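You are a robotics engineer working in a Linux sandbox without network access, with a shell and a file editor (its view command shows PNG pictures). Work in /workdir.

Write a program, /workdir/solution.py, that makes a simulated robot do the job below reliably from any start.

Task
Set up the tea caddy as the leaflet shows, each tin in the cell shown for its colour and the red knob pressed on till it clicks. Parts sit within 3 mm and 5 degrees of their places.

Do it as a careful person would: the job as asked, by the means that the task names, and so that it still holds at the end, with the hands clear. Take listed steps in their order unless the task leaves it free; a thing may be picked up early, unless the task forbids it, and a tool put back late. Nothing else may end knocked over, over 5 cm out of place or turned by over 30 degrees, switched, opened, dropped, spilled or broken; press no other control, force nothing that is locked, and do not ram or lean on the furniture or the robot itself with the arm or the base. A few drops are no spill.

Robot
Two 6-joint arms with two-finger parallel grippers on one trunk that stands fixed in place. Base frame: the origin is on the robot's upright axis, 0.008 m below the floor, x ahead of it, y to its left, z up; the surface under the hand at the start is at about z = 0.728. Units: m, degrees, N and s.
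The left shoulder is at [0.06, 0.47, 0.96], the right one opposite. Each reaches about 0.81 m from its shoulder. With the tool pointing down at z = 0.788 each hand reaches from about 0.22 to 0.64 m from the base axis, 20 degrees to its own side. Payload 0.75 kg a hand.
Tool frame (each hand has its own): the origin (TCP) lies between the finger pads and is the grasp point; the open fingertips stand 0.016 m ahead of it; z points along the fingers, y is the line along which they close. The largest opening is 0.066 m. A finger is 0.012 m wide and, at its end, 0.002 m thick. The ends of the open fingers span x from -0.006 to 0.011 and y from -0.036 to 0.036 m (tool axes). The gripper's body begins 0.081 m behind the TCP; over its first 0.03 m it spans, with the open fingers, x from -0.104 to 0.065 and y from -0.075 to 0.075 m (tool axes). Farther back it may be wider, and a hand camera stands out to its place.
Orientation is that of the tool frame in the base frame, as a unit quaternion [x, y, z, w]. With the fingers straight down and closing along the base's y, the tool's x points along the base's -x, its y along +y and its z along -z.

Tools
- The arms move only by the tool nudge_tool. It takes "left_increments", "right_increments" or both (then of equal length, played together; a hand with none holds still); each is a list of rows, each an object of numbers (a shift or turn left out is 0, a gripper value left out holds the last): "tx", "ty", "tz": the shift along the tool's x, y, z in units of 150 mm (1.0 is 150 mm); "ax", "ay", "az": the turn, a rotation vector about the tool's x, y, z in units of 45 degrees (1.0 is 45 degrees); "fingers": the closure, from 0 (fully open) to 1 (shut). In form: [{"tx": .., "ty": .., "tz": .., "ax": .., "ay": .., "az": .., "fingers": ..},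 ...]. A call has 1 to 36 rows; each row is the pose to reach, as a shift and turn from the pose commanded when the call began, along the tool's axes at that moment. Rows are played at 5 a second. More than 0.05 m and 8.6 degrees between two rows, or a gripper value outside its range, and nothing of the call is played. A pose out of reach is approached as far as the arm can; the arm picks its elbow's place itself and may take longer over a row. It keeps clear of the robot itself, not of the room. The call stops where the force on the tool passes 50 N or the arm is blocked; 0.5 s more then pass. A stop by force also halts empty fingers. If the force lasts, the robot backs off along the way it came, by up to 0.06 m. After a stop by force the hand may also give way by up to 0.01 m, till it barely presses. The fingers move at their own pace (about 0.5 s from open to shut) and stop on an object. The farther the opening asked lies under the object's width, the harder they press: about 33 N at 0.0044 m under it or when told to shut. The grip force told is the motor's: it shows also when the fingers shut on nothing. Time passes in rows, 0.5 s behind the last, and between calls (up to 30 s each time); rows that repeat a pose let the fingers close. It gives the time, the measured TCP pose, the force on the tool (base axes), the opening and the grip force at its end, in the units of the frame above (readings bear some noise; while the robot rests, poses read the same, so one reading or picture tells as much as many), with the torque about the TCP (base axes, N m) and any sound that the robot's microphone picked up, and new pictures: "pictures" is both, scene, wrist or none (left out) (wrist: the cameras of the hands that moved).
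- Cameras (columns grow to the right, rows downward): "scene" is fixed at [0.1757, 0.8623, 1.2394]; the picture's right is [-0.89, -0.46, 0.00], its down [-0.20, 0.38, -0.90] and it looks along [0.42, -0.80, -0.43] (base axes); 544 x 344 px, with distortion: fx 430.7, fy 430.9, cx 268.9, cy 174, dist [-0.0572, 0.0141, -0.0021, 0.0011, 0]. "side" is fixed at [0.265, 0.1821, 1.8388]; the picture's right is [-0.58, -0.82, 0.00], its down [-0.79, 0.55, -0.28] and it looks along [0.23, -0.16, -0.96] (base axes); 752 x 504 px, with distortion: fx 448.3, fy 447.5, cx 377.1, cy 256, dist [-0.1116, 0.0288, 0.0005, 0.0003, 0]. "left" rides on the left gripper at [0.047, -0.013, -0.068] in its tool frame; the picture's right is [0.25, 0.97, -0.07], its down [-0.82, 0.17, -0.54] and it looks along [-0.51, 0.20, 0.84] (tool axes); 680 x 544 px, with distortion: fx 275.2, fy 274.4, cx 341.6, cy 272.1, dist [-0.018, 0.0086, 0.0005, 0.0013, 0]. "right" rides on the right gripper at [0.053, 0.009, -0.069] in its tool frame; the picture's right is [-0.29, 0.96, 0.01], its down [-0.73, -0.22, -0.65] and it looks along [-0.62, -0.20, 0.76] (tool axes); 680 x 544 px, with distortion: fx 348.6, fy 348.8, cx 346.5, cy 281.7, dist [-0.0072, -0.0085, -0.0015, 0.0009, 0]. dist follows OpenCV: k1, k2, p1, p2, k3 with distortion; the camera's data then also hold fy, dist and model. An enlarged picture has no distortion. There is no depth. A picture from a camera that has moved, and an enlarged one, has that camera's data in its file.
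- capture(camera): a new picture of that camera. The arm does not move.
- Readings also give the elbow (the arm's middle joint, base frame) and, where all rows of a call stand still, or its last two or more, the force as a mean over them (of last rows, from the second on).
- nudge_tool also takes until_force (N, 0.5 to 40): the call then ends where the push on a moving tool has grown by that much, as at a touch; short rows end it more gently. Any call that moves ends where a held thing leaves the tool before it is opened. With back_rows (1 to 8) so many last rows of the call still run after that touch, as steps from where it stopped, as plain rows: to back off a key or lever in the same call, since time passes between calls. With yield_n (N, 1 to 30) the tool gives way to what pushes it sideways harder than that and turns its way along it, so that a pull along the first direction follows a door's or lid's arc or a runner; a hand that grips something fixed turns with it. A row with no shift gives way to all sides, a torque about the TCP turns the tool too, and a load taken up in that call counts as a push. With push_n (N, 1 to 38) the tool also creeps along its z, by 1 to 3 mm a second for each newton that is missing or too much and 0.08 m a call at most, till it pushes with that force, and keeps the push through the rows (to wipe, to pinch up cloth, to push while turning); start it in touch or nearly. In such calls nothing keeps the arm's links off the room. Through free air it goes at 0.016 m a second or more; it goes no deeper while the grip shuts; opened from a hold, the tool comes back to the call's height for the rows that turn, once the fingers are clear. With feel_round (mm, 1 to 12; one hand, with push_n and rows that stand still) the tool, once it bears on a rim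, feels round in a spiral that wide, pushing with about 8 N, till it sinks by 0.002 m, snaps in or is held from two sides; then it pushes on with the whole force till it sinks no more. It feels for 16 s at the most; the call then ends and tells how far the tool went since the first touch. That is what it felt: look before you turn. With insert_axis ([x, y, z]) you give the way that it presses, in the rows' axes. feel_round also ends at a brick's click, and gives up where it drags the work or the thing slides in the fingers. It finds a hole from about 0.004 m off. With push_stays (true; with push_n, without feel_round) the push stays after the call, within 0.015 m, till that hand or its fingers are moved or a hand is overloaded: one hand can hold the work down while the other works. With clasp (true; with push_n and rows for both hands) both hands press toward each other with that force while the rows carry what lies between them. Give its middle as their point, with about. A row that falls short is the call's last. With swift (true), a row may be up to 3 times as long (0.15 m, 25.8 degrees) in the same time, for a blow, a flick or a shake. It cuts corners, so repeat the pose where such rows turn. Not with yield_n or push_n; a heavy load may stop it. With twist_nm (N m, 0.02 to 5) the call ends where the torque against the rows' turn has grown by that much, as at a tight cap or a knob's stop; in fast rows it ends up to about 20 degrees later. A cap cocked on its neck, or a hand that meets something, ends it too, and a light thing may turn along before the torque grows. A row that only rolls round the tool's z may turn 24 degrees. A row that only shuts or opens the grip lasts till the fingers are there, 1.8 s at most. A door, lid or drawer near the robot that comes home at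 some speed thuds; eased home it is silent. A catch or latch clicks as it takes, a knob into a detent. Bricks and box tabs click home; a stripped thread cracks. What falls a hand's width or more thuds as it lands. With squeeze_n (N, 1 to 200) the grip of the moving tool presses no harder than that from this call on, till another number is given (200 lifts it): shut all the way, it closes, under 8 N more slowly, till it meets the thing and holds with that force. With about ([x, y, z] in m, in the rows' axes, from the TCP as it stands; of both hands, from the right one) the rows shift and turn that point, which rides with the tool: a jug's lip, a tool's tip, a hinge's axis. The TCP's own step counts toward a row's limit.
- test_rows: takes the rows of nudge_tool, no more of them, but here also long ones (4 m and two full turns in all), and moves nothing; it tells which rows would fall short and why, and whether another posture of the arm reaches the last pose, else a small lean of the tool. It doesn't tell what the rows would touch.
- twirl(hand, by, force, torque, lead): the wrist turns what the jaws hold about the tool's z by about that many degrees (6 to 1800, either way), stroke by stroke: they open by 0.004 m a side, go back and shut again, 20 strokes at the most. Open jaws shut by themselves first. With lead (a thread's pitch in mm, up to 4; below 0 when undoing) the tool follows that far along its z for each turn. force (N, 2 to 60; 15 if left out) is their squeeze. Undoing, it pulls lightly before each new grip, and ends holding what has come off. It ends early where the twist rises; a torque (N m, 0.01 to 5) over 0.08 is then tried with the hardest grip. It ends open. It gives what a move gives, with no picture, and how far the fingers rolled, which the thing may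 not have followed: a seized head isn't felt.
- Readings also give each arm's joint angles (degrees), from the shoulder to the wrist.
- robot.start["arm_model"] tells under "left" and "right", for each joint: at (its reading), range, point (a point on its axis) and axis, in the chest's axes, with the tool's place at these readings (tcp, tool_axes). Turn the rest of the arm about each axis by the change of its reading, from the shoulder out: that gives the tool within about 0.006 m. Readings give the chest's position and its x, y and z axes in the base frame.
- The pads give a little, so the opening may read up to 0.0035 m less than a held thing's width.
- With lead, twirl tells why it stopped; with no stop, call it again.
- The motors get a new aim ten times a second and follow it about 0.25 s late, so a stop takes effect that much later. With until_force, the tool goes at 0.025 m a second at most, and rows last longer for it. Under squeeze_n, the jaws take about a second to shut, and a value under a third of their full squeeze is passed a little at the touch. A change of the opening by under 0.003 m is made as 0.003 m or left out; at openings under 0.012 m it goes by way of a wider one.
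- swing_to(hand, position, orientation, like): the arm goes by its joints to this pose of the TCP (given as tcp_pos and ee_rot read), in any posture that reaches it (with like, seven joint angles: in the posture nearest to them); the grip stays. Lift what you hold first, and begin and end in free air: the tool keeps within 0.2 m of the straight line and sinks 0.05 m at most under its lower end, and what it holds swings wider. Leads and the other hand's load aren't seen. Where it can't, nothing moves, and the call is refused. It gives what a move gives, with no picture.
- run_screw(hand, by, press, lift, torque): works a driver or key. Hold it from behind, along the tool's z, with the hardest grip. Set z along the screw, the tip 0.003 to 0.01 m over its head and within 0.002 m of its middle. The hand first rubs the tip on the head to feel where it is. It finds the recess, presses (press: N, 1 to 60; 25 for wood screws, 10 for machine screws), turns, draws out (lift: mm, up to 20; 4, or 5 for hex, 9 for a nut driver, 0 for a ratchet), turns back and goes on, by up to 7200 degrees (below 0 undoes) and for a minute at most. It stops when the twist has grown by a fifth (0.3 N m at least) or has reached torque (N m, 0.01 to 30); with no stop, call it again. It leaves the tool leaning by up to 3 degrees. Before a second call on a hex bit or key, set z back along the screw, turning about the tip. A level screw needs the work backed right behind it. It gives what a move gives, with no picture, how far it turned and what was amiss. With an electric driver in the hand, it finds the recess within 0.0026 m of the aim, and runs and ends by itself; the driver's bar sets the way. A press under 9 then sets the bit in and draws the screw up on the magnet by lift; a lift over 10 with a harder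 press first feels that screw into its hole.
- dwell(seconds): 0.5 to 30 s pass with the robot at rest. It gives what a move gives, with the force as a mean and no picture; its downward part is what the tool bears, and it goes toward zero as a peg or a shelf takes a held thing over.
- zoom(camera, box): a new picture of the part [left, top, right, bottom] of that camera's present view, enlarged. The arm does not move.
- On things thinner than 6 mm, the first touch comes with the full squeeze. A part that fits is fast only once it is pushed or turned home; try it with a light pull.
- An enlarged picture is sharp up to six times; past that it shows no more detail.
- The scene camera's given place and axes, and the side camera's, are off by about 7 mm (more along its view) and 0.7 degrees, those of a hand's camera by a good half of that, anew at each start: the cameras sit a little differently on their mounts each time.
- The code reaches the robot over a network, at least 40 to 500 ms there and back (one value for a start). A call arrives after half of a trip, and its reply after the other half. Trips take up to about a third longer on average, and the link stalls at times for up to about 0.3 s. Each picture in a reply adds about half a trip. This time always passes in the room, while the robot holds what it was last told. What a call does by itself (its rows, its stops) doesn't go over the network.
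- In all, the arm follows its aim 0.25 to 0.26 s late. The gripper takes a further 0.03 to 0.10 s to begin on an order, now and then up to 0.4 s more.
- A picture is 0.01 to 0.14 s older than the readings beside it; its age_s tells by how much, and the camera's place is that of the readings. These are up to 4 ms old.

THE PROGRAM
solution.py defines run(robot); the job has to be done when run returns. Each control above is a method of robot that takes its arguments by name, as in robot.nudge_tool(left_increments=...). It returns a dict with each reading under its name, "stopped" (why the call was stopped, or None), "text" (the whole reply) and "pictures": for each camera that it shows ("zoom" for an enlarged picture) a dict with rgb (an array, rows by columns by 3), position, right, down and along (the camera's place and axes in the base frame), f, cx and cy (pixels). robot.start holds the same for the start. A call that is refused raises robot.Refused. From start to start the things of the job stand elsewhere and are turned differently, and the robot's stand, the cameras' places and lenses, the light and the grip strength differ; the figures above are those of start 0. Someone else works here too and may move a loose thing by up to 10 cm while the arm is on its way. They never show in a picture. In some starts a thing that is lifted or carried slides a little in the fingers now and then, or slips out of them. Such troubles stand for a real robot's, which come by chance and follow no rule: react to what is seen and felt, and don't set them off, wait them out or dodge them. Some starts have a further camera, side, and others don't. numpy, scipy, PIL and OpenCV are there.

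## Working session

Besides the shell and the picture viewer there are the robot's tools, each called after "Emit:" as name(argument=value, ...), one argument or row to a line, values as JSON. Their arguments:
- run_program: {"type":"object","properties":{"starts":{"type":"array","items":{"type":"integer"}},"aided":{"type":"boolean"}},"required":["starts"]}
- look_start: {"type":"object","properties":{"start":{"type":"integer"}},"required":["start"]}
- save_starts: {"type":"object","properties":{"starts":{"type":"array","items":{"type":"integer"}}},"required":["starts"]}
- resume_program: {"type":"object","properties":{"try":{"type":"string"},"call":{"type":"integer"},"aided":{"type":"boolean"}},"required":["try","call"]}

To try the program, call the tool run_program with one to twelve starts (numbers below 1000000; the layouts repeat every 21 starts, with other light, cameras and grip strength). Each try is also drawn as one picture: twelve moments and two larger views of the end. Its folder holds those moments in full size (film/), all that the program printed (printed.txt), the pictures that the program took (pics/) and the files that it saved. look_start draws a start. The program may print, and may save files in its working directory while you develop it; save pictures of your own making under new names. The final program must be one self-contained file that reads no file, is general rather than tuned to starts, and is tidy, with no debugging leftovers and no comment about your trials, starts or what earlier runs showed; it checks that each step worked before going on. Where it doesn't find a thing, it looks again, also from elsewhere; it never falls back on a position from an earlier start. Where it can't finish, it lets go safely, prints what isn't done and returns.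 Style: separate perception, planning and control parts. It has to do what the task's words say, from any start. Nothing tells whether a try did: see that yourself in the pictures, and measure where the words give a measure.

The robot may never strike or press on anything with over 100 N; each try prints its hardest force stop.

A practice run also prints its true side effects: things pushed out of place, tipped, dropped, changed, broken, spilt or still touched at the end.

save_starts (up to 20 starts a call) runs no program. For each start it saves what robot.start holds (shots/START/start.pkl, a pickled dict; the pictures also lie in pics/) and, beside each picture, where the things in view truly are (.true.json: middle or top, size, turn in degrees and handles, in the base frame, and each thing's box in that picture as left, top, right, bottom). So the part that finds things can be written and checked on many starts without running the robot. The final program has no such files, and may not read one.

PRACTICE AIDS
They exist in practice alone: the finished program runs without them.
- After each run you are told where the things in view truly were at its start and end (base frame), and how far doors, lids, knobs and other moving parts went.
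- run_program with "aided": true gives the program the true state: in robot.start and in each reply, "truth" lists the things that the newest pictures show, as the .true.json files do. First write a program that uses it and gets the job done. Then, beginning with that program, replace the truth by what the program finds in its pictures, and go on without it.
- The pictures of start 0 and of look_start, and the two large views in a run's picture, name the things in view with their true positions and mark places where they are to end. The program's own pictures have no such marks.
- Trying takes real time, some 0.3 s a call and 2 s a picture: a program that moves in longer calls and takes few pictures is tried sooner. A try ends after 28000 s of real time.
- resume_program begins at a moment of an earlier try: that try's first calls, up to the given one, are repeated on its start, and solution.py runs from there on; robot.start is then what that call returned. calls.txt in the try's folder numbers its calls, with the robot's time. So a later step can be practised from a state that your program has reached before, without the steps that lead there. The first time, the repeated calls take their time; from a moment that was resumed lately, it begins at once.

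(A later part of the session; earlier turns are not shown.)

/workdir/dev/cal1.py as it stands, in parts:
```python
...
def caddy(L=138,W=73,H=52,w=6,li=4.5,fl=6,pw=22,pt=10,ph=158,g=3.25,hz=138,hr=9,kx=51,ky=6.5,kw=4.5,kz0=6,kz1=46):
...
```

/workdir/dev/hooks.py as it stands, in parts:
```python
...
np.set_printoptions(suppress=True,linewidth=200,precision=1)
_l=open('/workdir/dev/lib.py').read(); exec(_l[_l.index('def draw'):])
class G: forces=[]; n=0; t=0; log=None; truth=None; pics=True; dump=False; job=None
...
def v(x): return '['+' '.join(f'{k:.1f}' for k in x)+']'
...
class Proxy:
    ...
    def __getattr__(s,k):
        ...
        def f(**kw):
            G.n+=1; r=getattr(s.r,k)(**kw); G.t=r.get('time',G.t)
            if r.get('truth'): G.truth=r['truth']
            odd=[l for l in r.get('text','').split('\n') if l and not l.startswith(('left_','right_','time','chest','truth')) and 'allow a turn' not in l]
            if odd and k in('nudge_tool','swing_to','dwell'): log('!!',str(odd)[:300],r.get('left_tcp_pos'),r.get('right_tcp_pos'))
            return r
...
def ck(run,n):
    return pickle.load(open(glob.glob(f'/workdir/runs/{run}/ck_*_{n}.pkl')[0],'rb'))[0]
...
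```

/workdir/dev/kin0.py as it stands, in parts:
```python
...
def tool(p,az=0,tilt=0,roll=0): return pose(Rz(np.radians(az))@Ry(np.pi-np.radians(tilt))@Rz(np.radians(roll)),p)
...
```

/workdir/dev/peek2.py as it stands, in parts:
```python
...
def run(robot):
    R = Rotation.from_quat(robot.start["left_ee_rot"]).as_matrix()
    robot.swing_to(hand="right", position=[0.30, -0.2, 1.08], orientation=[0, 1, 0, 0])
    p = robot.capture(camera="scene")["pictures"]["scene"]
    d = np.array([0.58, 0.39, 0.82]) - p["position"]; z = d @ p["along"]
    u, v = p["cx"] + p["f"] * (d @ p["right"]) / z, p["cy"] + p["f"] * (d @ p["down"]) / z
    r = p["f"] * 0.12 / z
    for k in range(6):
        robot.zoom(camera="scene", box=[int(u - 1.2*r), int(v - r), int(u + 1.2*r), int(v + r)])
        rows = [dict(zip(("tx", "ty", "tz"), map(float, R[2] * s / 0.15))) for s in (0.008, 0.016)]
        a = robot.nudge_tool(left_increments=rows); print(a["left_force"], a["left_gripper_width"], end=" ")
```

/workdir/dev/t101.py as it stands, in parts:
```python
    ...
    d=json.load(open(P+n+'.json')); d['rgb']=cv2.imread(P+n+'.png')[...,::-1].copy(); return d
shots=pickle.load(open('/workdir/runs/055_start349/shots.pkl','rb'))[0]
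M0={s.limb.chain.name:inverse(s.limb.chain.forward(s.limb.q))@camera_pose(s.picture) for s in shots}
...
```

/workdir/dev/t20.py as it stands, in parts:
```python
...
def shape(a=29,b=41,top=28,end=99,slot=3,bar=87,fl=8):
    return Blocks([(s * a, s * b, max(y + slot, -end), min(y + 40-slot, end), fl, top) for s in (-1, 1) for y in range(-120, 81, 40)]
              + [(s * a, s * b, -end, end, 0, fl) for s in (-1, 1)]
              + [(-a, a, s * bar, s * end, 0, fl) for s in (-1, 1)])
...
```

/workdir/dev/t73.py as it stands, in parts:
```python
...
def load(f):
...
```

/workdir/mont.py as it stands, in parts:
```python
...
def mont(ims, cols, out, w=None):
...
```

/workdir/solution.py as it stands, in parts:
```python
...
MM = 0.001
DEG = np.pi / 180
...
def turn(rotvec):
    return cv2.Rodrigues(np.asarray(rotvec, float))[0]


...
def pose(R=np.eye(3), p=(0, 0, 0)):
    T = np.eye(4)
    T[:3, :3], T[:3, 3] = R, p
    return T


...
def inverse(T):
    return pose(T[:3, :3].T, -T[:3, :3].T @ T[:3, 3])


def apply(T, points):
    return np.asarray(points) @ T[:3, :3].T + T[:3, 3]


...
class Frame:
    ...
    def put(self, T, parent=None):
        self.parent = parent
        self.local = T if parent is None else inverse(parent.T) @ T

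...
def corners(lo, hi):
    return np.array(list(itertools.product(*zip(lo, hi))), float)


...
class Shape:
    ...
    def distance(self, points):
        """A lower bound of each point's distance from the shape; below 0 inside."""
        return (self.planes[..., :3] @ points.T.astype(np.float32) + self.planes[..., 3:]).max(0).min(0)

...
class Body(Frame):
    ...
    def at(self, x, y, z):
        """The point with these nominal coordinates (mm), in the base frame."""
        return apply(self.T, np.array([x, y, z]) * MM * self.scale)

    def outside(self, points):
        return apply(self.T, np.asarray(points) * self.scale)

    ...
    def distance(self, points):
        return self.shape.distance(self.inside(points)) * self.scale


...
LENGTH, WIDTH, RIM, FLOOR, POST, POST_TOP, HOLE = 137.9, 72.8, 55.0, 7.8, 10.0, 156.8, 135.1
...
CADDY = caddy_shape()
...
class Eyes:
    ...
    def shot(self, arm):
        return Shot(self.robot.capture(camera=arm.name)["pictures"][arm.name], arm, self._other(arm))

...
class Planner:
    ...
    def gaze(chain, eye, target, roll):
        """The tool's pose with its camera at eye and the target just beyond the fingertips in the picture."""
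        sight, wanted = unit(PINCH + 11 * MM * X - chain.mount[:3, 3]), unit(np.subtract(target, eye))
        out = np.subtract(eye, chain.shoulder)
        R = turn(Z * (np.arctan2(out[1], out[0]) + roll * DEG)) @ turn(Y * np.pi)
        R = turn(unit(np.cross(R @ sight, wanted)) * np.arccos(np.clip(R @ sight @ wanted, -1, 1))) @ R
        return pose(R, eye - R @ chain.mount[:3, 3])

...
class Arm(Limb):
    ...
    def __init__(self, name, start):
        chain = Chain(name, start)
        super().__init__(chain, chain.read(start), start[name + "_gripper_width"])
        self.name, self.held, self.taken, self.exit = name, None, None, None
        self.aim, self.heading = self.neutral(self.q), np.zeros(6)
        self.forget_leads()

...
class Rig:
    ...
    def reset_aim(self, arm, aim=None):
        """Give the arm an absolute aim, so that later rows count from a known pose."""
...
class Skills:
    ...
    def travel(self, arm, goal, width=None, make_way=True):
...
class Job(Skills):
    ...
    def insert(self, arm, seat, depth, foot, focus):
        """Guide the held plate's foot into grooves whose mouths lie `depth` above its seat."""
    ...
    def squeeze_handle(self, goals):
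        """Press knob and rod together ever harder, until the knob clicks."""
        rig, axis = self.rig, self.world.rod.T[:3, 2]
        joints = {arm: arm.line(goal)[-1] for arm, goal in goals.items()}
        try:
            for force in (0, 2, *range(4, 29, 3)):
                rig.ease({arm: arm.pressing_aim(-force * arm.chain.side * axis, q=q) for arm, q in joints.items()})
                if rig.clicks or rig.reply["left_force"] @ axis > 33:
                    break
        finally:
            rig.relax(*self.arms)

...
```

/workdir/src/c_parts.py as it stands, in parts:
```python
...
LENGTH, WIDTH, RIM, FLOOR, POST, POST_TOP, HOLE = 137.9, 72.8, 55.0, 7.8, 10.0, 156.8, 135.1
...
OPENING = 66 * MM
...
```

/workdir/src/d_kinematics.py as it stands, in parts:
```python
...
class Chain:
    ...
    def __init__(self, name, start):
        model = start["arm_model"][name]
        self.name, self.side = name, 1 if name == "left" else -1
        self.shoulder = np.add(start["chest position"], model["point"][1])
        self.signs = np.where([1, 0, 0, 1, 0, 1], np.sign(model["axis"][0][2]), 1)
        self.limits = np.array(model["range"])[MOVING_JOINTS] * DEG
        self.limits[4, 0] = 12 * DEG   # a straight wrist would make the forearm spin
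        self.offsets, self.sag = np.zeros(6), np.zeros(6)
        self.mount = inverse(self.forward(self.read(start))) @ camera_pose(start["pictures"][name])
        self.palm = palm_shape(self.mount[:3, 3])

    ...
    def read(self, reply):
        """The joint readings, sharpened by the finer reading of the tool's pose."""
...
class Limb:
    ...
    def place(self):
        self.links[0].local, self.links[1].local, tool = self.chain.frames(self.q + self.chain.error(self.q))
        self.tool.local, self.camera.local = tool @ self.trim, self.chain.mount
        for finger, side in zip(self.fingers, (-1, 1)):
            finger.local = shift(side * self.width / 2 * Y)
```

View /workdir/v/a.png

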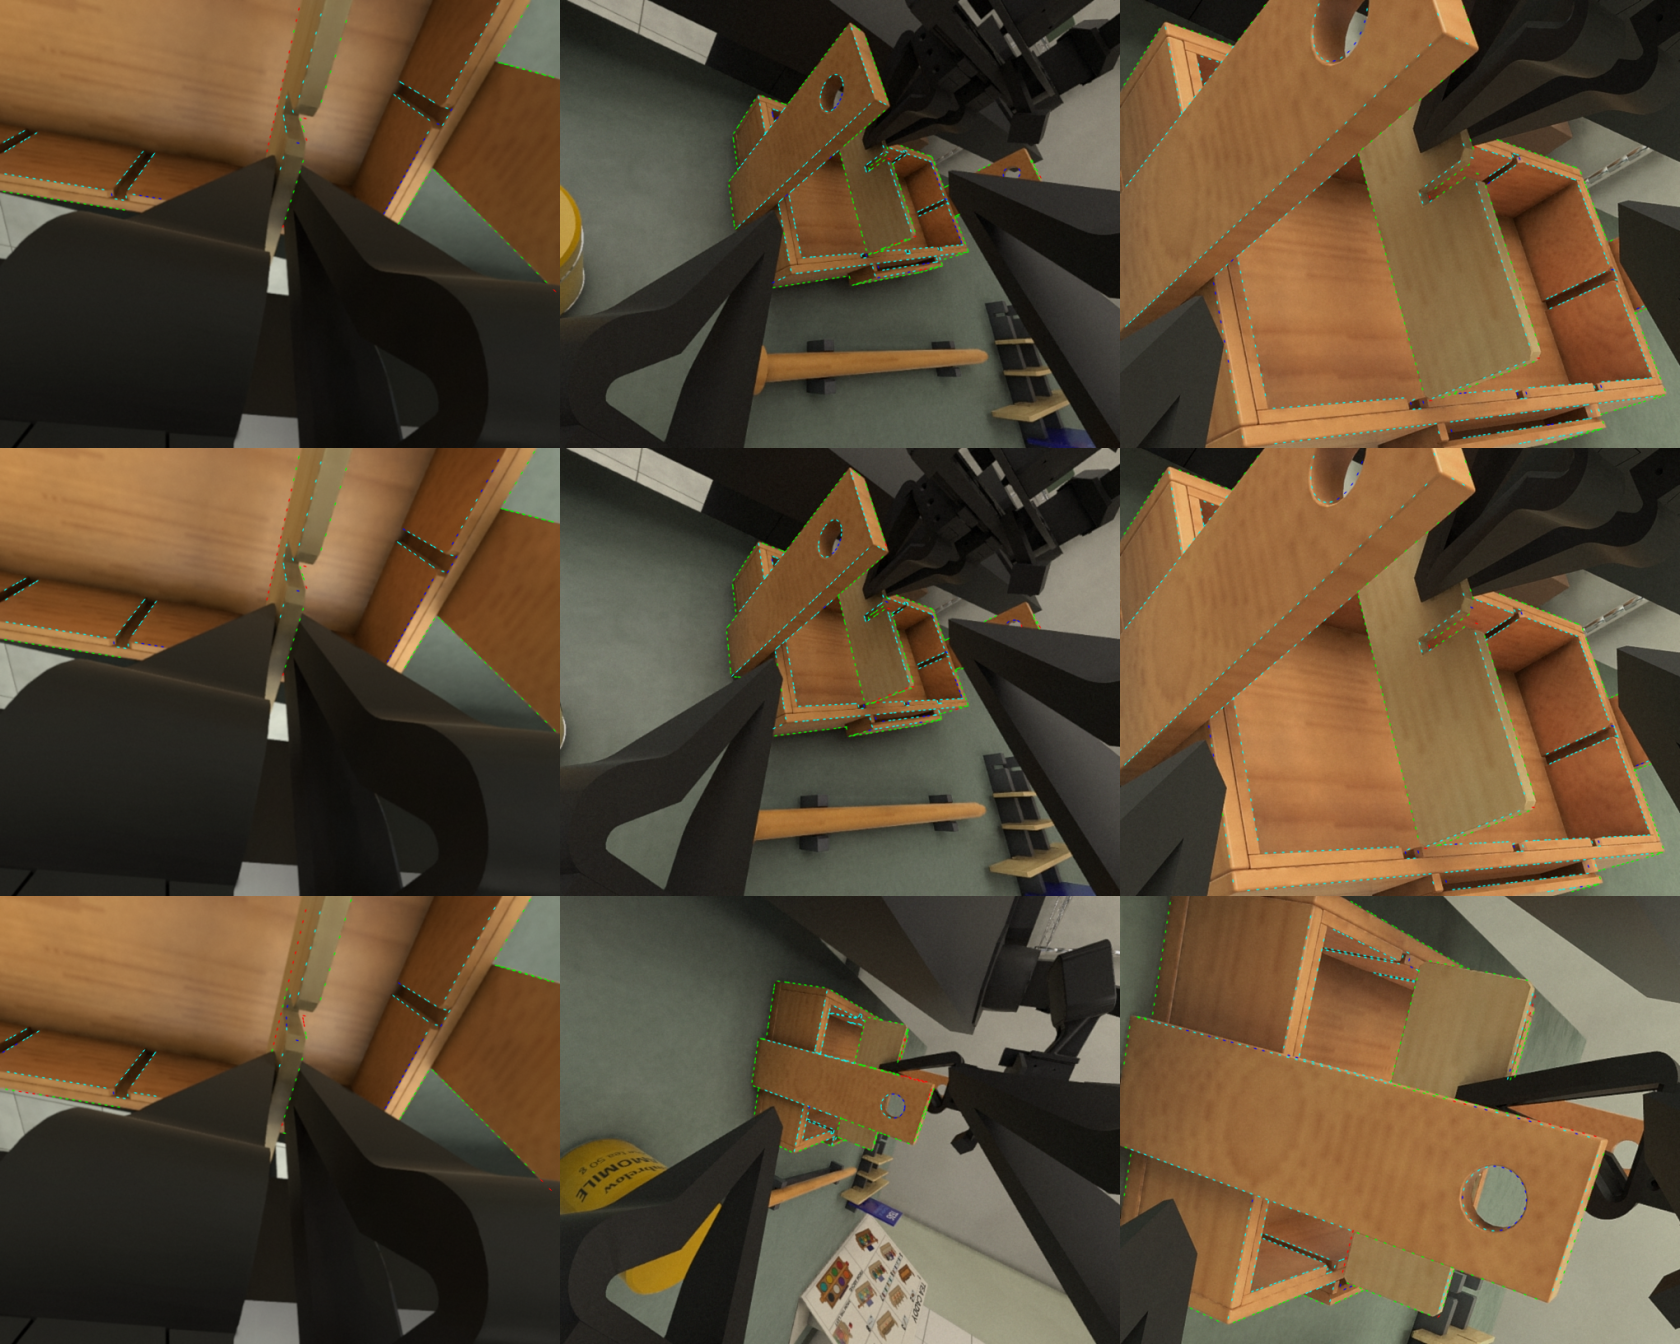

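```bash
cd /workdir && cat > dev/peek3.py <<'E'
import sys; sys.path.insert(0,'/workdir/dev')
from hooks import *
def run(robot):
    s=robot.start
    print(s["left_tcp_pos"], s["left_ee_rot"], s["left_force"], s["left_wrist_torque"], s["left_gripper_width"])
    G.log=open('log.txt','w'); G.pics=False
    j=ck('055_start349',113); j.rig.robot=j.eyes.robot=robot; j.rig.reply=s; w=j.world
    for a in j.arms: a.q,a.width,a.trim,a.exit=a.chain.read(s),s[a.name+'_gripper_width'],pose(),None; a.place()
    w.caddy.put(pose(turn(Z*-89.9*DEG),(.2876,.0208,.7115)))
    print(v(j.left.tool.p/MM)); j.rig.reset_aim(j.right); S=[j.eyes.shot(j.left),j.eyes.shot(j.right)]
    top=w.caddy.at(LENGTH,0,POST_TOP)
    for eye in ((.44,-.19,.93),(.46,-.13,.90),(.30,-.30,.92),(.17,-.22,.97)):
        try:
            j.travel(j.right,j.planner.gaze(j.right.chain,np.array(eye),top-.02*Z,0),OPENING,False); S.append(j.eyes.shot(j.right))
        except Trouble as e: print(eye,e)
    pickle.dump((S,w),open('peek.pkl','wb'))
    for c in ("scene","side"):
        p = robot.capture(camera=c)["pictures"][c]
        d = top - p["position"]; z = d @ p["along"]
        u, vv = p["cx"] + p["f"] * (d @ p["right"]) / z, p["cy"] + p["f"] * (d @ p["down"]) / z
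        r = p["f"] * 0.12 / z; H, W = p["rgb"].shape[:2]
        try: robot.zoom(camera=c, box=[int(max(u - 1.3*r, 0)), int(max(vv - r, 0)), int(min(u + 1.3*r, W)), int(min(vv + r, H))])
        except Exception as e: print(c, e)
E
cp dev/peek3.py solution.py; grep -n "palm_shape" -A22 src/c_parts.py src/d_kinematics.py | head -80
```

```text
src/c_parts.py:69:def palm_shape(lens):
src/c_parts.py-70-    x, y, z = lens / MM
src/c_parts.py-71-    return Blocks([(-24, 30, -75, 75, -99, -75), (-28, 28, -30, 30, -215, -99), (-108, -28, -23, 23, -140, -98),
src/c_parts.py-72-                   (30, x + 20, y - 15, y + 15, z - 22, z + 6)], 500)
--
src/d_kinematics.py:24:        self.palm = palm_shape(self.mount[:3, 3])
src/d_kinematics.py-25-
src/d_kinematics.py-26-    def frames(self, q):
src/d_kinematics.py-27-        """The poses of upper arm, forearm and tool."""
src/d_kinematics.py-28-        waist = turn(Z * q[0])
src/d_kinematics.py-29-        upper = pose(waist @ turn(Y * (q[1] + CRANK)), self.shoulder)
src/d_kinematics.py-30-        fore = pose(waist @ turn(Y * (q[1] + q[2])), apply(upper, Z * UPPER_ARM))
src/d_kinematics.py-31-        R = fore[:3, :3] @ turn(Z * q[3]) @ turn(Y * q[4]) @ turn(Z * q[5])
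src/d_kinematics.py-32-        return upper, fore, pose(R, apply(fore, Z * FOREARM) + HAND * R[:, 2])
src/d_kinematics.py-33-
src/d_kinematics.py-34-    def forward(self, q):
src/d_kinematics.py-35-        return self.frames(q)[2]
src/d_kinematics.py-36-
src/d_kinematics.py-37-    def jacobian(self, q, point=(0, 0, 0)):
src/d_kinematics.py-38-        """Shift of a point of the tool, and the tool's turn, per turn of each joint."""
src/d_kinematics.py-39-        upper, fore, tool = self.frames(q)
src/d_kinematics.py-40-        axes = np.array([Z, upper[:3, 1], fore[:3, 1], fore[:3, 2], fore[:3, :3] @ turn(Z * q[3]) @ Y, tool[:3, 2]])
src/d_kinematics.py-41-        pivots = np.array([self.shoulder] * 2 + [fore[:3, 3]] * 2 + [apply(fore, Z * FOREARM)] * 2)
src/d_kinematics.py-42-        return np.vstack([np.cross(axes, apply(tool, point) - pivots).T, axes.T])
src/d_kinematics.py-43-
src/d_kinematics.py-44-    def wrist(self, T):
src/d_kinematics.py-45-        return T[:3, 3] - HAND * T[:3, 2] - self.shoulder
src/d_kinematics.py-46-
```

Emit:
resume_program(
  try="054_start349",
  call=112,
  aided=false,
)

```text
start 349: the program ran to its end; ended at 272 s after 17 calls; force stops 0; side effects: tea short0 is still touched; picture: runs/056_start349/film.png
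truly, at the start (base frame, m): tea caddy middle [0.585, -0.05, 0.79], turned -116.0 degrees; short divider middle [0.475, 0.318, 0.741], turned -104.0 degrees; short divider middle [0.514, 0.308, 0.741], turned -104.0 degrees; short divider middle [0.553, 0.299, 0.741], turned -104.0 degrees; long divider middle [0.592, 0.289, 0.741], turned -104.0 degrees; tea menu card middle [0.631, 0.279, 0.776], turned -104.0 degrees; assam tea tin middle [0.52, -0.409, 0.753], turned -142.0 degrees; green tea tin middle [0.703, -0.281, 0.753], turned -81.0 degrees; chamomile tea tin middle [0.344, -0.242, 0.753], turned -92.0 degrees; mint tea tin middle [0.636, -0.251, 0.753], turned -83.0 degrees; rooibos tea tin middle [0.537, -0.326, 0.753], turned -81.0 degrees; berry tea tin middle [0.396, -0.426, 0.753], turned -92.0 degrees; jasmine tea tin middle [0.596, -0.451, 0.753], turned -107.0 degrees; chai tea tin middle [0.698, -0.354, 0.753], turned -107.0 degrees; caddy handle middle [0.452, 0.005, 0.735], turned 165.0 degrees; handle knob middle [0.543, -0.263, 0.721], turned -74.0 degrees
truly, at the end (base frame, m): tea caddy middle [0.297, 0.018, 0.79], turned -90.0 degrees; short divider middle [0.292, -0.047, 0.76], turned -180.0 degrees; short divider middle [0.513, 0.309, 0.741], turned -104.0 degrees; short divider middle [0.552, 0.299, 0.741], turned -104.0 degrees; long divider middle [0.591, 0.289, 0.741], turned -104.0 degrees; tea menu card middle [0.63, 0.279, 0.776], turned -104.0 degrees; assam tea tin middle [0.52, -0.409, 0.753], turned -142.0 degrees; green tea tin middle [0.703, -0.281, 0.753], turned -81.0 degrees; chamomile tea tin middle [0.344, -0.242, 0.753], turned -92.0 degrees; mint tea tin middle [0.636, -0.251, 0.753], turned -83.0 degrees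; rooibos tea tin middle [0.537, -0.326, 0.753], turned -81.0 degrees; berry tea tin middle [0.396, -0.426, 0.753], turned -92.0 degrees; jasmine tea tin middle [0.596, -0.451, 0.753], turned -107.0 degrees; chai tea tin middle [0.698, -0.354, 0.753], turned -107.0 degrees; caddy handle middle [0.452, 0.005, 0.735], turned 165.0 degrees; handle knob middle [0.543, -0.263, 0.721], turned -74.0 degrees
[0.2653, -0.0515, 0.7793] [1.0, 0.012, 0.013, 0.016] [-1.6, 5.5, 7.7] [-0.94, -0.25, -0.02] 0.0039
[263.4 -45.4 779.8]
(0.44, -0.19, 0.93) a pose was out of reach
(0.46, -0.13, 0.9) a pose was out of reach
```

```bash
cd /workdir && cp bak/solution_054.py solution.py; ls runs/056_start349/pics/*.png | xargs -n1 basename | tr '\n' ' '; cd dev; cat > t102.py <<'E'
from hooks import *
S,w=pickle.load(open('/workdir/runs/056_start349/peek.pkl','rb'))
L=S[0].limb
print(len(S),[b.name for b in L.bodies])
for b in L.bodies: print(b.name, '%.1f'%(w.caddy.distance(b.outside(b.shape.skin)).min()/MM), '%.1f'%(b.distance(w.caddy.outside(CADDY.skin)).min()/MM))
post=w.caddy.outside(corners((LENGTH,-21.8,POST_TOP),(LENGTH+POST,21.8,POST_TOP))*MM)
print(np.unique(np.round(apply(inverse(L.tool.T),post)/MM,1),axis=0))
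import glob
Z_=[cv2.imread(f)[...,::-1] for f in sorted(glob.glob('/workdir/runs/056_start349/pics/*.png'))[-6:]]
mont(sorted(glob.glob('/workdir/runs/056_start349/pics/*.png'))[-6:],3,'/workdir/v/a.png',600)
E
python3 t102.py
```

```text
140_left.png 141_right.png 150_right.png 152_right.png 153_scene.png 154_zoom.png 155_side.png 156_zoom.png 4 ['hand', 'finger', 'finger', 'arm', 'arm']
hand -2.3 -2.3
finger 28.9 34.1
finger 29.0 33.9
arm 144.4 205.2
arm 81.9 91.3
[[  1.7  82.8 -88.4]
 [  1.8  72.7 -88.4]
 [ 45.4  83.3 -88.3]
 [ 45.5  73.2 -88.4]]
```

View /workdir/v/a.png

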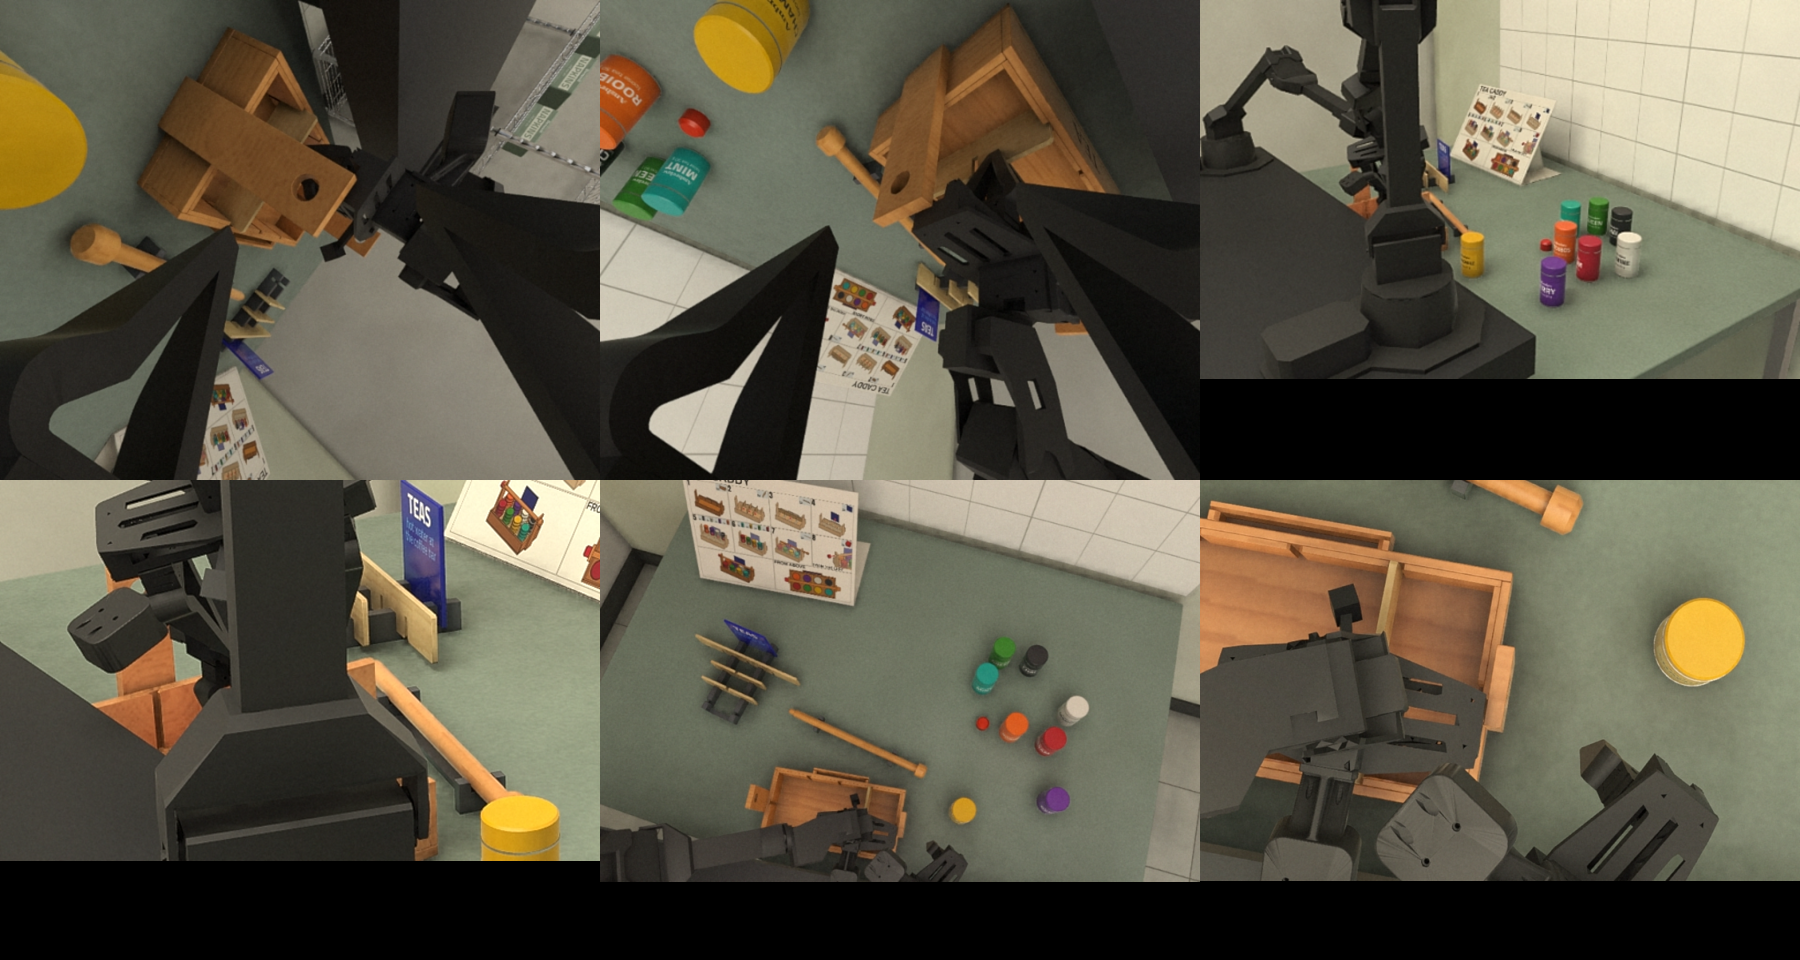

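```bash
cd /workdir; sed -n 1,420p src/h_planning.py
```

```text
# =============================================================================
# Planning: grips, viewpoints and routes that keep clear of everything
# =============================================================================

class Obstacles:
    def __init__(self, bodies, floor):
        self.bodies, self.floor = bodies, floor
        self.skins = [body.outside(body.shape.skin) for body in bodies]
        self.lo, self.hi = (np.reshape([f(skin, axis=0) for skin in self.skins], (-1, 3)) for f in (np.min, np.max))

    def gap(self, bodies, most):
        """The least distance between the bodies and the obstacles, counted up to `most`."""
        for body in bodies:
            skin = body.outside(body.shape.skin)
            lo, hi = skin.min(0) - most, skin.max(0) + most
            most = min(most, skin[:, 2].min() - self.floor)
            for k in np.flatnonzero(np.all((self.lo < hi) & (self.hi > lo), axis=1)):
                mine = skin[np.all((skin > self.lo[k] - most) & (skin < self.hi[k] + most), axis=1)]
                theirs = self.skins[k][np.all((self.skins[k] > lo) & (self.skins[k] < hi), axis=1)]
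                most = min(self.bodies[k].distance(mine).min(initial=most), body.distance(theirs).min(initial=most))
                if most < -2 * MM:
                    return float(most)
        return float(most)


def pinch(point, azimuth, lean):
    """The tool's pose when it pinches a point from above, leaning along the azimuth."""
    R = turn(Z * azimuth * DEG) @ turn(Y * (180 - lean) * DEG)
    return pose(R, point - R @ PINCH)


def spun(T, count=24):
    return [T @ pose(turn(Z * 2 * np.pi * k / count)) for k in range(count)]


class Station:
    """Where a part is taken or left: its equally good poses, the hand's way out, and the fingers' opening."""

    def __init__(self, poses, way_out, width, ignore=(), crowd=()):
        self.poses, self.way_out, self.width, self.ignore, self.crowd = poses, way_out, width, ignore, crowd


class Planner:
    def __init__(self, world, arms):
        self.world, self.arms = world, arms
        self.variety, self.dice = 0, np.random.default_rng(0)

    def whim(self):
        """A random extra cost, so that a choice that has failed repeatedly isn't made again."""
        return self.variety * self.dice.random()

    def obstacles(self, arm=None, ignore=(), crowd=()):
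        """All things but those in this arm's hand."""
        bodies = [b for b in self.world.known if b not in ignore and not (arm and b.rides_on(arm.tool))]
        return Obstacles([*bodies, *crowd, self.world.trunk], self.world.table)

    def other_arm(self, arm):
        return Obstacles([body for other in self.arms if other is not arm for body in other.bodies], 0)

    @staticmethod
    def ghost(arm, T, width=None):
        return Limb(arm.chain, arm.chain.readings_for(T), arm.width if width is None else width)

    def _best_stand(self, arm, grip, station, obstacles, bound):
        """The cheapest of a station's poses for this grip, if one costs less than the bound."""
        options, most = [], 1 + 0.06 * self.variety
        for T in station.poses:
            strain = arm.chain.strain(T @ grip)
            if strain <= most:
                strain = max(strain, arm.chain.strain(shift(station.way_out) @ T @ grip))
            if strain <= most:
                options.append((0.5 * strain ** 2 + 0.03 * abs(arm.chain.solve(T @ grip)[5])
                                + 0.3 * (1 + (T @ grip)[2, 2]), T))
        best = None
        for cost, T in sorted(options, key=lambda option: option[0]):
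            if cost >= bound:
                break
            gap = 10 * MM
            for share in (0, 0.4, 1):
                gap = obstacles.gap(self.ghost(arm, shift(share * station.way_out) @ T @ grip, station.width).outer,
                                    gap)
                total = cost + ((10 * MM - gap) / (6 * MM)) ** 3 if gap > -2 * MM else np.inf
                if total >= bound:
                    break
            else:
                bound, best = total, T
        return bound, best

    def choose(self, arm, part, grips, stations, bound=20.0):
        """The best of the (cost, grip) pairs: its whole cost, the grip and the part's pose at each station."""
        obstacles, best = [self.obstacles(None, (part, *station.ignore), station.crowd) for station in stations], None
        for others in obstacles:
            others.floor = np.clip(part.bottom, others.floor - 5 * MM, others.floor)   # the table's height at the part
        for cost, grip in sorted(((cost + self.whim(), grip) for cost, grip in grips), key=lambda option: option[0]):
            poses = []
            while cost < bound and len(poses) < len(stations):
                more, T = self._best_stand(arm, grip, stations[len(poses)], obstacles[len(poses)], bound - cost)
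                cost = np.inf if T is None else cost + more
                poses.append(T)
            if cost < bound:
                bound, best = cost, (cost, grip, poses)
        return best

    def _waypoints(self, chain, corners):
        """Joint readings, a row apart, along straight lines in joint space."""
        path = [corners[0]]
        for a, b in zip(corners, corners[1:]):
            poses = [chain.forward(q) for q in np.linspace(a, b, 7)]
            steps = np.array([difference(A, B) for A, B in zip(poses, poses[1:])])
            rows = max(6 * np.linalg.norm(steps[:, :3], axis=1).max() / 0.03,
                       6 * np.linalg.norm(steps[:, 3:], axis=1).max() / (6.5 * DEG), np.abs(b - a).max() / (8 * DEG))
            path += list(np.linspace(a, b, int(np.ceil(rows - 0.01)) + 1)[1:])
        return path

    def route(self, arm, goal, width=None):
        """A path to the goal: straight if that is free, else raised and drawn in toward the shoulder."""
        chain, obstacles, other = arm.chain, self.obstacles(arm), self.other_arm(arm)
        ghost = Limb(chain, arm.q, max(arm.width, width or 0))
        load = [b.copy_at(b.local, ghost.tool) for b in self.world.known if b.parent is arm.tool]

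        def gap(q):
            ghost.q = q
            ghost.place()
            return obstacles.gap(load + ghost.outer, other.gap(load + ghost.outer, 50 * MM) / 2)

        def lifted(q, rise, draw):
            T = shift(rise * Z) @ chain.forward(q)
            w = chain.wrist(T)
            out = min(max(norm(w[:2]) - draw, min(norm(w[:2]), 0.3)), np.sqrt(max(REACH ** 2 - w[2] ** 2, 0.04)))
            q = chain.solve(shift((out / norm(w[:2]) - 1) * w * (1, 1, 0)) @ T)
            return np.clip(q, chain.limits[:, 0] + 4 * DEG, chain.limits[:, 1] - 4 * DEG)

        start, end, floor = arm.q, chain.readings_for(goal), self.world.floor
        rising = bool(self.world.missing) and min(arm.tool.p[2], goal[2, 3]) < floor + 40 * MM
        obstacles.floor = self.world.table if rising else floor
        ends = [(chain.forward(q)[:3, 3], gap(q) - 2 * MM) for q in (start, end)]
        if ends[1][1] < -3 * MM:
            return None
        top = max(p[2] for p, _ in ends)
        legs = [(start, ends[0][0], 0.4), (start, ends[0][0], 1), (end, ends[1][0], 1), (end, ends[1][0], 0.4)]
        ways = [[lifted(q, share * max(top + rise - p[2], 0), draw * (share == 1)) for q, p, share in legs]
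                for draw in (0, 0.12) for rise in (-0.12, -0.06, 0, 0.04, 0.08, 0.13, 0.2) if top + rise > floor]
        best, most, least = None, -np.inf, min(5 * MM, *(g for _, g in ends))
        for corners in ways if rising else [[], *ways]:
            path, spare = self._waypoints(chain, [start, *corners, end]), 0
            for q in path[1:-1]:
                found = gap(q)
                need = min(22 * MM, *(g + 0.15 * norm(ghost.tool.p - p) for p, g in ends))
                spare = min(spare, found - need)
                if spare <= most or found < least:
                    break
            else:
                best, most = path[1:] or path, spare
                if spare == 0:
                    break
        return best

    def ways_apart(self, arm):
        """Short straight moves through free room that widen the gap between the arms, the best first."""
        obstacles, other, options = self.obstacles(arm), self.other_arm(arm), []
        room, gap = obstacles.gap(arm.outer, 10 * MM) - MM, other.gap(arm.outer, 50 * MM)
        for way in itertools.product((-1, 0, 1), (-1, 0, 1), (0.2, 1)):
            goal = shift(50 * MM * unit(np.array(way))) @ arm.tool.T
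            ghosts = [self.ghost(arm, between(arm.tool.T, goal, share)).outer for share in (0.3, 1)]
            gain = sum(other.gap(ghost, 0.1) - gap for ghost in ghosts)
            if (gap < 45 * MM and gain > 0 and arm.chain.strain(goal) < 1
                    and obstacles.gap(sum(ghosts, []), 10 * MM) > room):
                options.append((gain, goal[:3, 3] - arm.tool.p))
        return [way for _, way in sorted(options, key=lambda option: -option[0])]

    @staticmethod
    def gaze(chain, eye, target, roll):
        """The tool's pose with its camera at eye and the target just beyond the fingertips in the picture."""
        sight, wanted = unit(PINCH + 11 * MM * X - chain.mount[:3, 3]), unit(np.subtract(target, eye))
        out = np.subtract(eye, chain.shoulder)
        R = turn(Z * (np.arctan2(out[1], out[0]) + roll * DEG)) @ turn(Y * np.pi)
        R = turn(unit(np.cross(R @ sight, wanted)) * np.arccos(np.clip(R @ sight @ wanted, -1, 1))) @ R
        return pose(R, eye - R @ chain.mount[:3, 3])

    def viewpoints(self, arm, points, distance, elevation, crowd=(), ignore=(), along=None):
        """Tool poses from which this arm sees the points, the best first.

        crowd: bodies that will be near. along: a line along which to look, if that can be done.
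        """
        chain, target = arm.chain, points.mean(0)
        things = [b for b in [*self.world.known, self.world.trunk, *crowd]
                  if b not in ignore and not b.rides_on(arm.tool)]
        obstacles, options = Obstacles(things, self.world.floor), []
        for azimuth, rise, far in itertools.product(range(0, 360, 20), (-12, 0, 12, 24), (1, 1.25, 1.6)):
            eye = target + far * distance * turn(Z * azimuth * DEG) @ turn(-Y * (elevation + rise) * DEG) @ X
            if norm(eye - chain.shoulder) > REACH + 0.12:
                continue
            cost = (4 * np.mean(first_hits(eye, points, things)[0] < 1)
                    + abs(rise) / 24 + 2 * (far - 1) + 2 * self.whim())
            if along is not None:
                cost += 6 * max(0.65 - abs(unit(eye - target) @ along), 0)
            for roll in range(-120, 121, 40):
                T = self.gaze(chain, eye, target, roll)
                if chain.strain(T) < 0.7:
                    options.append((cost + 0.25 * np.abs(chain.solve(T) - arm.q).max(), T))
        for _, T in sorted(options, key=lambda option: option[0]):
            if obstacles.gap(self.ghost(arm, T, OPENING).outer, 40 * MM) > 35 * MM:
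                yield T


# Camera places (left arm; mirrored for the right), points looked at, the hand's roll and opening.
SURVEY = [((0.36, 0.42, 1.20), (0.50, 0.38), 0, 66), ((0.48, 0.34, 1.20), (0.62, 0.28), 70, 66),
          ((0.46, 0.24, 1.12), (0.60, 0.02), -50, 48), ((0.39, 0.14, 1.10), (0.62, 0.00), 30, 66),
          ((0.32, 0.08, 1.08), (0.62, 0.00), 80, 30), ((0.27, 0.22, 1.21), (0.48, 0.04), -10, 66),
          ((0.30, 0.30, 1.08), (0.62, 0.02), 0, 48), ((0.28, 0.42, 1.20), (0.28, 0.20), -70, 66),
          ((0.28, 0.42, 1.12), (0.17, 0.20), -35, 66)]


def work_place(planner, caddy):
    """A pose of the caddy in which both hands can work on it from above, and for which little has to be cleared."""
    world, small, places = planner.world, planner.world.small, []
    rest = planner.obstacles(ignore=[*world.group(caddy), *small, world.rod, *(arm.held for arm in planner.arms)])
    rest.floor, rod = 0, Obstacles([world.rod] * (world.rod.parent is None), 0)
    for x, y, yaw in itertools.product(np.arange(0.265, 0.34, 0.01), np.arange(-0.02, 0.07, 0.02), (-100, -90, -80)):
        ghost = caddy.copy_at(pose(turn(Z * yaw * DEG), (x, y, world.table)))
        gap = rest.gap([ghost], 50 * MM)
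        near = [b for b in small if ghost.distance(b.outside(b.shape.skin)).min() < 20 * MM]
        if gap > 8 * MM:
            gap = rod.gap([ghost], gap)
            places.append((((50 * MM - gap) / (20 * MM)) ** 2 + 20 * (gap < 8 * MM) + len(near)
                           + ((y - 0.02) / 0.04) ** 2 + ((x - 0.29) / 0.04) ** 2 + abs(yaw + 90) / 20, ghost.T))
    return min(places, key=lambda place: place[0], default=(0, caddy.T))[1]


def plan_carry(planner, caddy, goal, room):
    """The caddy's poses on a way over all things, and each hand's grip; None if a hand can't manage."""
    obstacles = planner.obstacles(ignore=planner.world.group(caddy))

    def height(T):
        clear = (h for h in np.arange(20, 130, 5) * MM
                 if obstacles.gap([caddy.copy_at(shift(h * Z) @ T)], room + MM) > room)
        return next(clear, 130 * MM)

    flat = [between(caddy.T, goal, share) for share in np.linspace(0, 1, 12)]
    heights, grips = list(map(height, flat[1:-1])), {}
    way = [shift(max(heights[max(k - 3, 0):k + 2]) * Z) @ T for k, T in enumerate(flat)]
    for arm in planner.arms:
        bound = 20.0
        for cost, grip in post_grips(caddy, -arm.chain.side):
            thickness = (POST if abs(grip[0, 1]) > 0.5 else 43.8) * MM * caddy.scale
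            ends = [Station([T], -55 * MM * (T @ grip)[:3, 2], min(thickness + 24 * MM, OPENING))
                    for T in (caddy.T, goal)]
            joints = np.array([arm.chain.solve(T @ grip) for T in way])
            if np.abs(np.diff(joints, axis=0)).max() < 25 * DEG:
                plan = planner.choose(arm, caddy, [(cost, grip)],
                                      ends + [Station([T], 0 * Z, thickness) for T in way[::2]], bound)
                if plan:
                    bound, grips[arm] = plan[0], (grip, ends[0], thickness)
    return (way, grips) if len(grips) == 2 else None


def plan_drawing(planner, body, awkwardness):
    """A one-handed slide through free room to where the body's awkwardness (m) is least; None if none lessens it."""
    obstacles = planner.obstacles(ignore=planner.world.group(body))
    obstacles.floor, options, steps = 0, [], np.arange(-0.12, 0.13, 0.02)
    brink, now = min(0.22, body.outside(body.shape.vertices)[:, 0].min() - MM), awkwardness(body)
    along = unit(min(body.T[:3, 0], body.T[:3, 2], key=lambda axis: abs(axis[2])) * (1, 1, 0))
    for ahead, aside, yaw in itertools.product(steps, steps, (-20, -10, 0, 10, 20)):
        way = ahead * along + aside * np.cross(Z, along)
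        ghost = body.copy_at(pose(turn(Z * yaw * DEG), body.middle + way) @ shift(-body.middle) @ body.T)
        cost = awkwardness(ghost) + 0.1 * norm(way) + abs(yaw) * MM
        if cost < now - MM and ghost.outside(body.shape.vertices)[:, 0].min() > brink and over_table(ghost.middle):
            options.append((cost, ghost.T))
    room = min(obstacles.gap([body], 12 * MM) - 2 * MM, 10 * MM)
    for _, goal in (sorted(options, key=lambda option: option[0])
                    if plan_slide(planner, planner.arms, body, body.T) else ()):
        if obstacles.gap([body.copy_at(between(body.T, goal, share)) for share in (1, 0.75, 0.5, 0.25)],
                         12 * MM) > room:
            move = plan_slide(planner, planner.arms, body, goal)
            if move:
                return move
    return None


def plan_drawing_near(planner, caddy):
    """A slide after which both hands reach the caddy's posts better."""
    return plan_drawing(planner, caddy, lambda ghost: max(
        norm(ghost.at(-arm.chain.side * LENGTH, 0, HOLE) - arm.chain.shoulder) for arm in planner.arms))


def plan_drawing_away(planner, caddy, part):
    """A slide of the caddy that leaves room for the fingers round a part that has fallen beside it."""
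    return plan_drawing(planner, caddy, lambda ghost: max(0.09 - ghost.distance(part.middle[None])[0], 0))


def plan_drawing_clear(planner, arm, part):
    """A slide that brings the middle of a fallen rod or divider out into the open, within this hand's reach."""
    others = np.vstack(planner.obstacles(ignore=[part]).skins)[:, :2]

    def awkwardness(ghost):
        room = np.linalg.norm(others - ghost.middle[:2], axis=1).min()
        return 2 * max(0.1 - room, 0) + max(abs(norm(ghost.middle - arm.chain.shoulder) - 0.5) - 0.1, 0)

    return plan_drawing(planner, part, awkwardness)


def post_grips(caddy, end):
    x = end * (LENGTH + POST / 2) * MM * caddy.scale
    return [((lean / 35) ** 2 + 0.3 * (azimuth % 180 == 0),
             pinch(np.array([x, 0, 118 * MM * caddy.scale]), azimuth, lean))
            for azimuth in (0, 90, 180, 270) for lean in range(-70, 71, 7)]


def grips_on(part):
    """The ways to hold a part, as pairs of a cost and the tool's pose in the part's frame."""
    top = part.shape.vertices[:, 2].max() * part.scale
    if part.shape in (TIN, KNOB):
        depth = (18 if part.shape is TIN else 11) * MM
        if part.upright:
            outermost = [(6.5, pinch((top - 0.7 * depth) * Z - np.sign(lean) * thickness_of(part) / 6 * X, 0, lean))
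                         for lean in (-91, -84, -70, -63, 63, 70, 84, 91)]
            return [((lean / 35) ** 2, pinch((top - depth) * Z, 0, lean)) for lean in range(-84, 85, 7)] + outermost
        return [(abs(lean) / 90, pinch(np.interp(abs(lean), (70, 110), (top - depth, depth)) * Z, 0, lean))
                for lean in range(-175, 180, 10)]
    places = {SHORT: [(19, 14, 0.5), (30, 14, 0.75), (40, 14, 1)], CARD: [(0, 14, 0), (25, 14, 0.6)],
              LONG: [(19, 14, 0.5), (30, 14, 0.75), (19, 9, 1.2), (85, 14, 6)]}[part.shape]
    return [(cost + (lean / 30) ** 2 + 0.2 * (x * np.cos(azimuth * DEG) < 0),
             pinch(np.array([x * MM, 0, top - depth * MM]), azimuth, lean))
            for aside, depth, cost in places for x in sorted({-aside, aside})
            for azimuth in (0, 180) for lean in range(-56, 57, 8)]


def bottom_grips(plate):
    return [(cost + 1, plate.flipped(pose()) @ grip) for cost, grip in grips_on(plate)]


def edge_grips(plate, farthest=56):
    """Grips across the height of a divider that lies flat on either face, up to so many mm from its middle."""
    places = [x for x in (24, 42, 56, 90, 120) if x <= min(farthest, plate.shape.vertices[:, 0].max() / MM)]
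    return [(x / 40 + (lean / 30) ** 2,
             pose(turn(face * X * np.pi / 2), (plate.shape.centre + end * x * MM * X) * plate.scale)
             @ pinch(np.zeros(3), azimuth, lean))
            for x, end, face, azimuth, lean in itertools.product(places, (-1, 1), (-1, 1), (0, 180), range(-48, 49, 8))]


def grasp_pose(part, grip):
    """The tool's pose for this grip. A plate in a slot is taken upright however it seems to lean, or it would wedge."""
    T, normal = part.T @ grip, part.T[:3, 1]
    lean, slotted = np.arcsin(np.clip(normal[2], -1, 1)), part.parent and part.parent.shape in (RACK, CADDY)
    if part.shape in (SHORT, LONG, CARD) and abs(lean) < (20 if slotted else 6) * DEG:
        T[:3, :3] = turn(-lean * unit(np.cross(normal, Z))) @ T[:3, :3]
    return T


def thickness_of(part, grip=pose()):
    """What lies between the pads, with the tool at this pose in the part's frame."""
    plate = DIVIDER_HEIGHT if abs(grip[2, 1]) > 0.7 else PLATE
    size = {TIN: 2 * TIN_RADIUS, KNOB: 2 * KNOB_RADIUS, ROD: 2 * ROD_RADIUS, RACK: 12, CADDY: 10}.get(part.shape, plate)
    return size * MM * part.scale


def twins(part, T):
    """The poses in which a part looks the same as at T."""
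    return spun(T, 24 if isinstance(part.shape, Turned) else 1 if part.shape is CARD else 2)


def source_of(part, ignore=()):
    rise, room = {LONG: (85, 8), TIN: (45, 22), KNOB: (45, 24), ROD: (45, 20)}.get(part.shape, (40, 8))
    if part.parent is not None and part.parent.shape is CADDY:
        rise, room = 65, 8
    return Station(twins(part, part.T), rise * MM * Z, min(thickness_of(part) + room * MM, OPENING), ignore)


class Move:
    """A planned pick and place."""

    def __init__(self, arm, part, stations, plan):
        self.arm, self.part, self.source, self.target = arm, part, stations[0], stations[-1]
        self.cost, self.grip, self.poses = plan


def needed(move, part):
    """The move, where the work can't go on without one."""
    if not move:
        raise Trouble(f"no grip for the {part.name}")
    return move


def plan_move(planner, arm, part, target, bound=20.0, grips=None):
    """A move of the part to the target; a part that is in the hand keeps its grip."""
    if arm.held is part:
        stations, grips = [target], [(0, inverse(part.local))]
    else:
        stations, grips = [source_of(part), target], grips or grips_on(part)
    plan = planner.choose(arm, part, grips, stations, bound)
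    return plan and Move(arm, part, stations, plan)


def plan_lift(planner, plate):
    """The best grip by which a fallen plate can be lifted, with nothing else between the fingers, if there is one."""
    best, by_faces = None, grips_on(plate) + bottom_grips(plate)
    ways = [(by_faces, T) for T in spun(plate.T, 2)] + [(edge_grips(plate), plate.T)] * (plate.shape is not CARD)
    for arm, (grips, T) in itertools.product(planner.arms, ways):
        stations = [Station([T], 50 * MM * Z, min(thickness_of(plate, grips[0][1]) + room * MM, OPENING))
                    for room in (14, 4)]
        plan = planner.choose(arm, plate, grips, stations, best.cost if best else 24)
        best = Move(arm, plate, stations, plan) if plan else best
    return best


def plan_exchange(planner, giver, taker, grips, *onward):
    """The taker's move with the giver's plate, from a pose in the air between the arms to any onward stations."""
    plate, edge, best = giver.held, -np.sign(grips[0][1][2, 2]), None
    obstacles = planner.obstacles(ignore=[plate])
    for rise, yaw, roll in itertools.product((0.2, 0.27), range(0, 360, 30), (-45, 45, -65, 65, -25, 25, -85, 85)):
        T = (pose(turn(Z * yaw * DEG) @ turn(X * roll * DEG), (0.45, 0, planner.world.table + rise))
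             @ shift(-plate.shape.centre))
        if giver.chain.strain(T @ inverse(plate.local)) < 0.8:
            offering = planner.ghost(giver, T @ inverse(plate.local), min(giver.width + 16 * MM, OPENING))
            if obstacles.gap([plate.copy_at(T), *offering.outer], 25 * MM) > 20 * MM:
                stations = [Station([T], 45 * MM * edge * T[:3, 2], 24 * MM, crowd=offering.bodies), *onward]
                plan = planner.choose(taker, plate, grips, stations, best.cost if best else 20)
                best = Move(taker, plate, stations, plan) if plan else best
```

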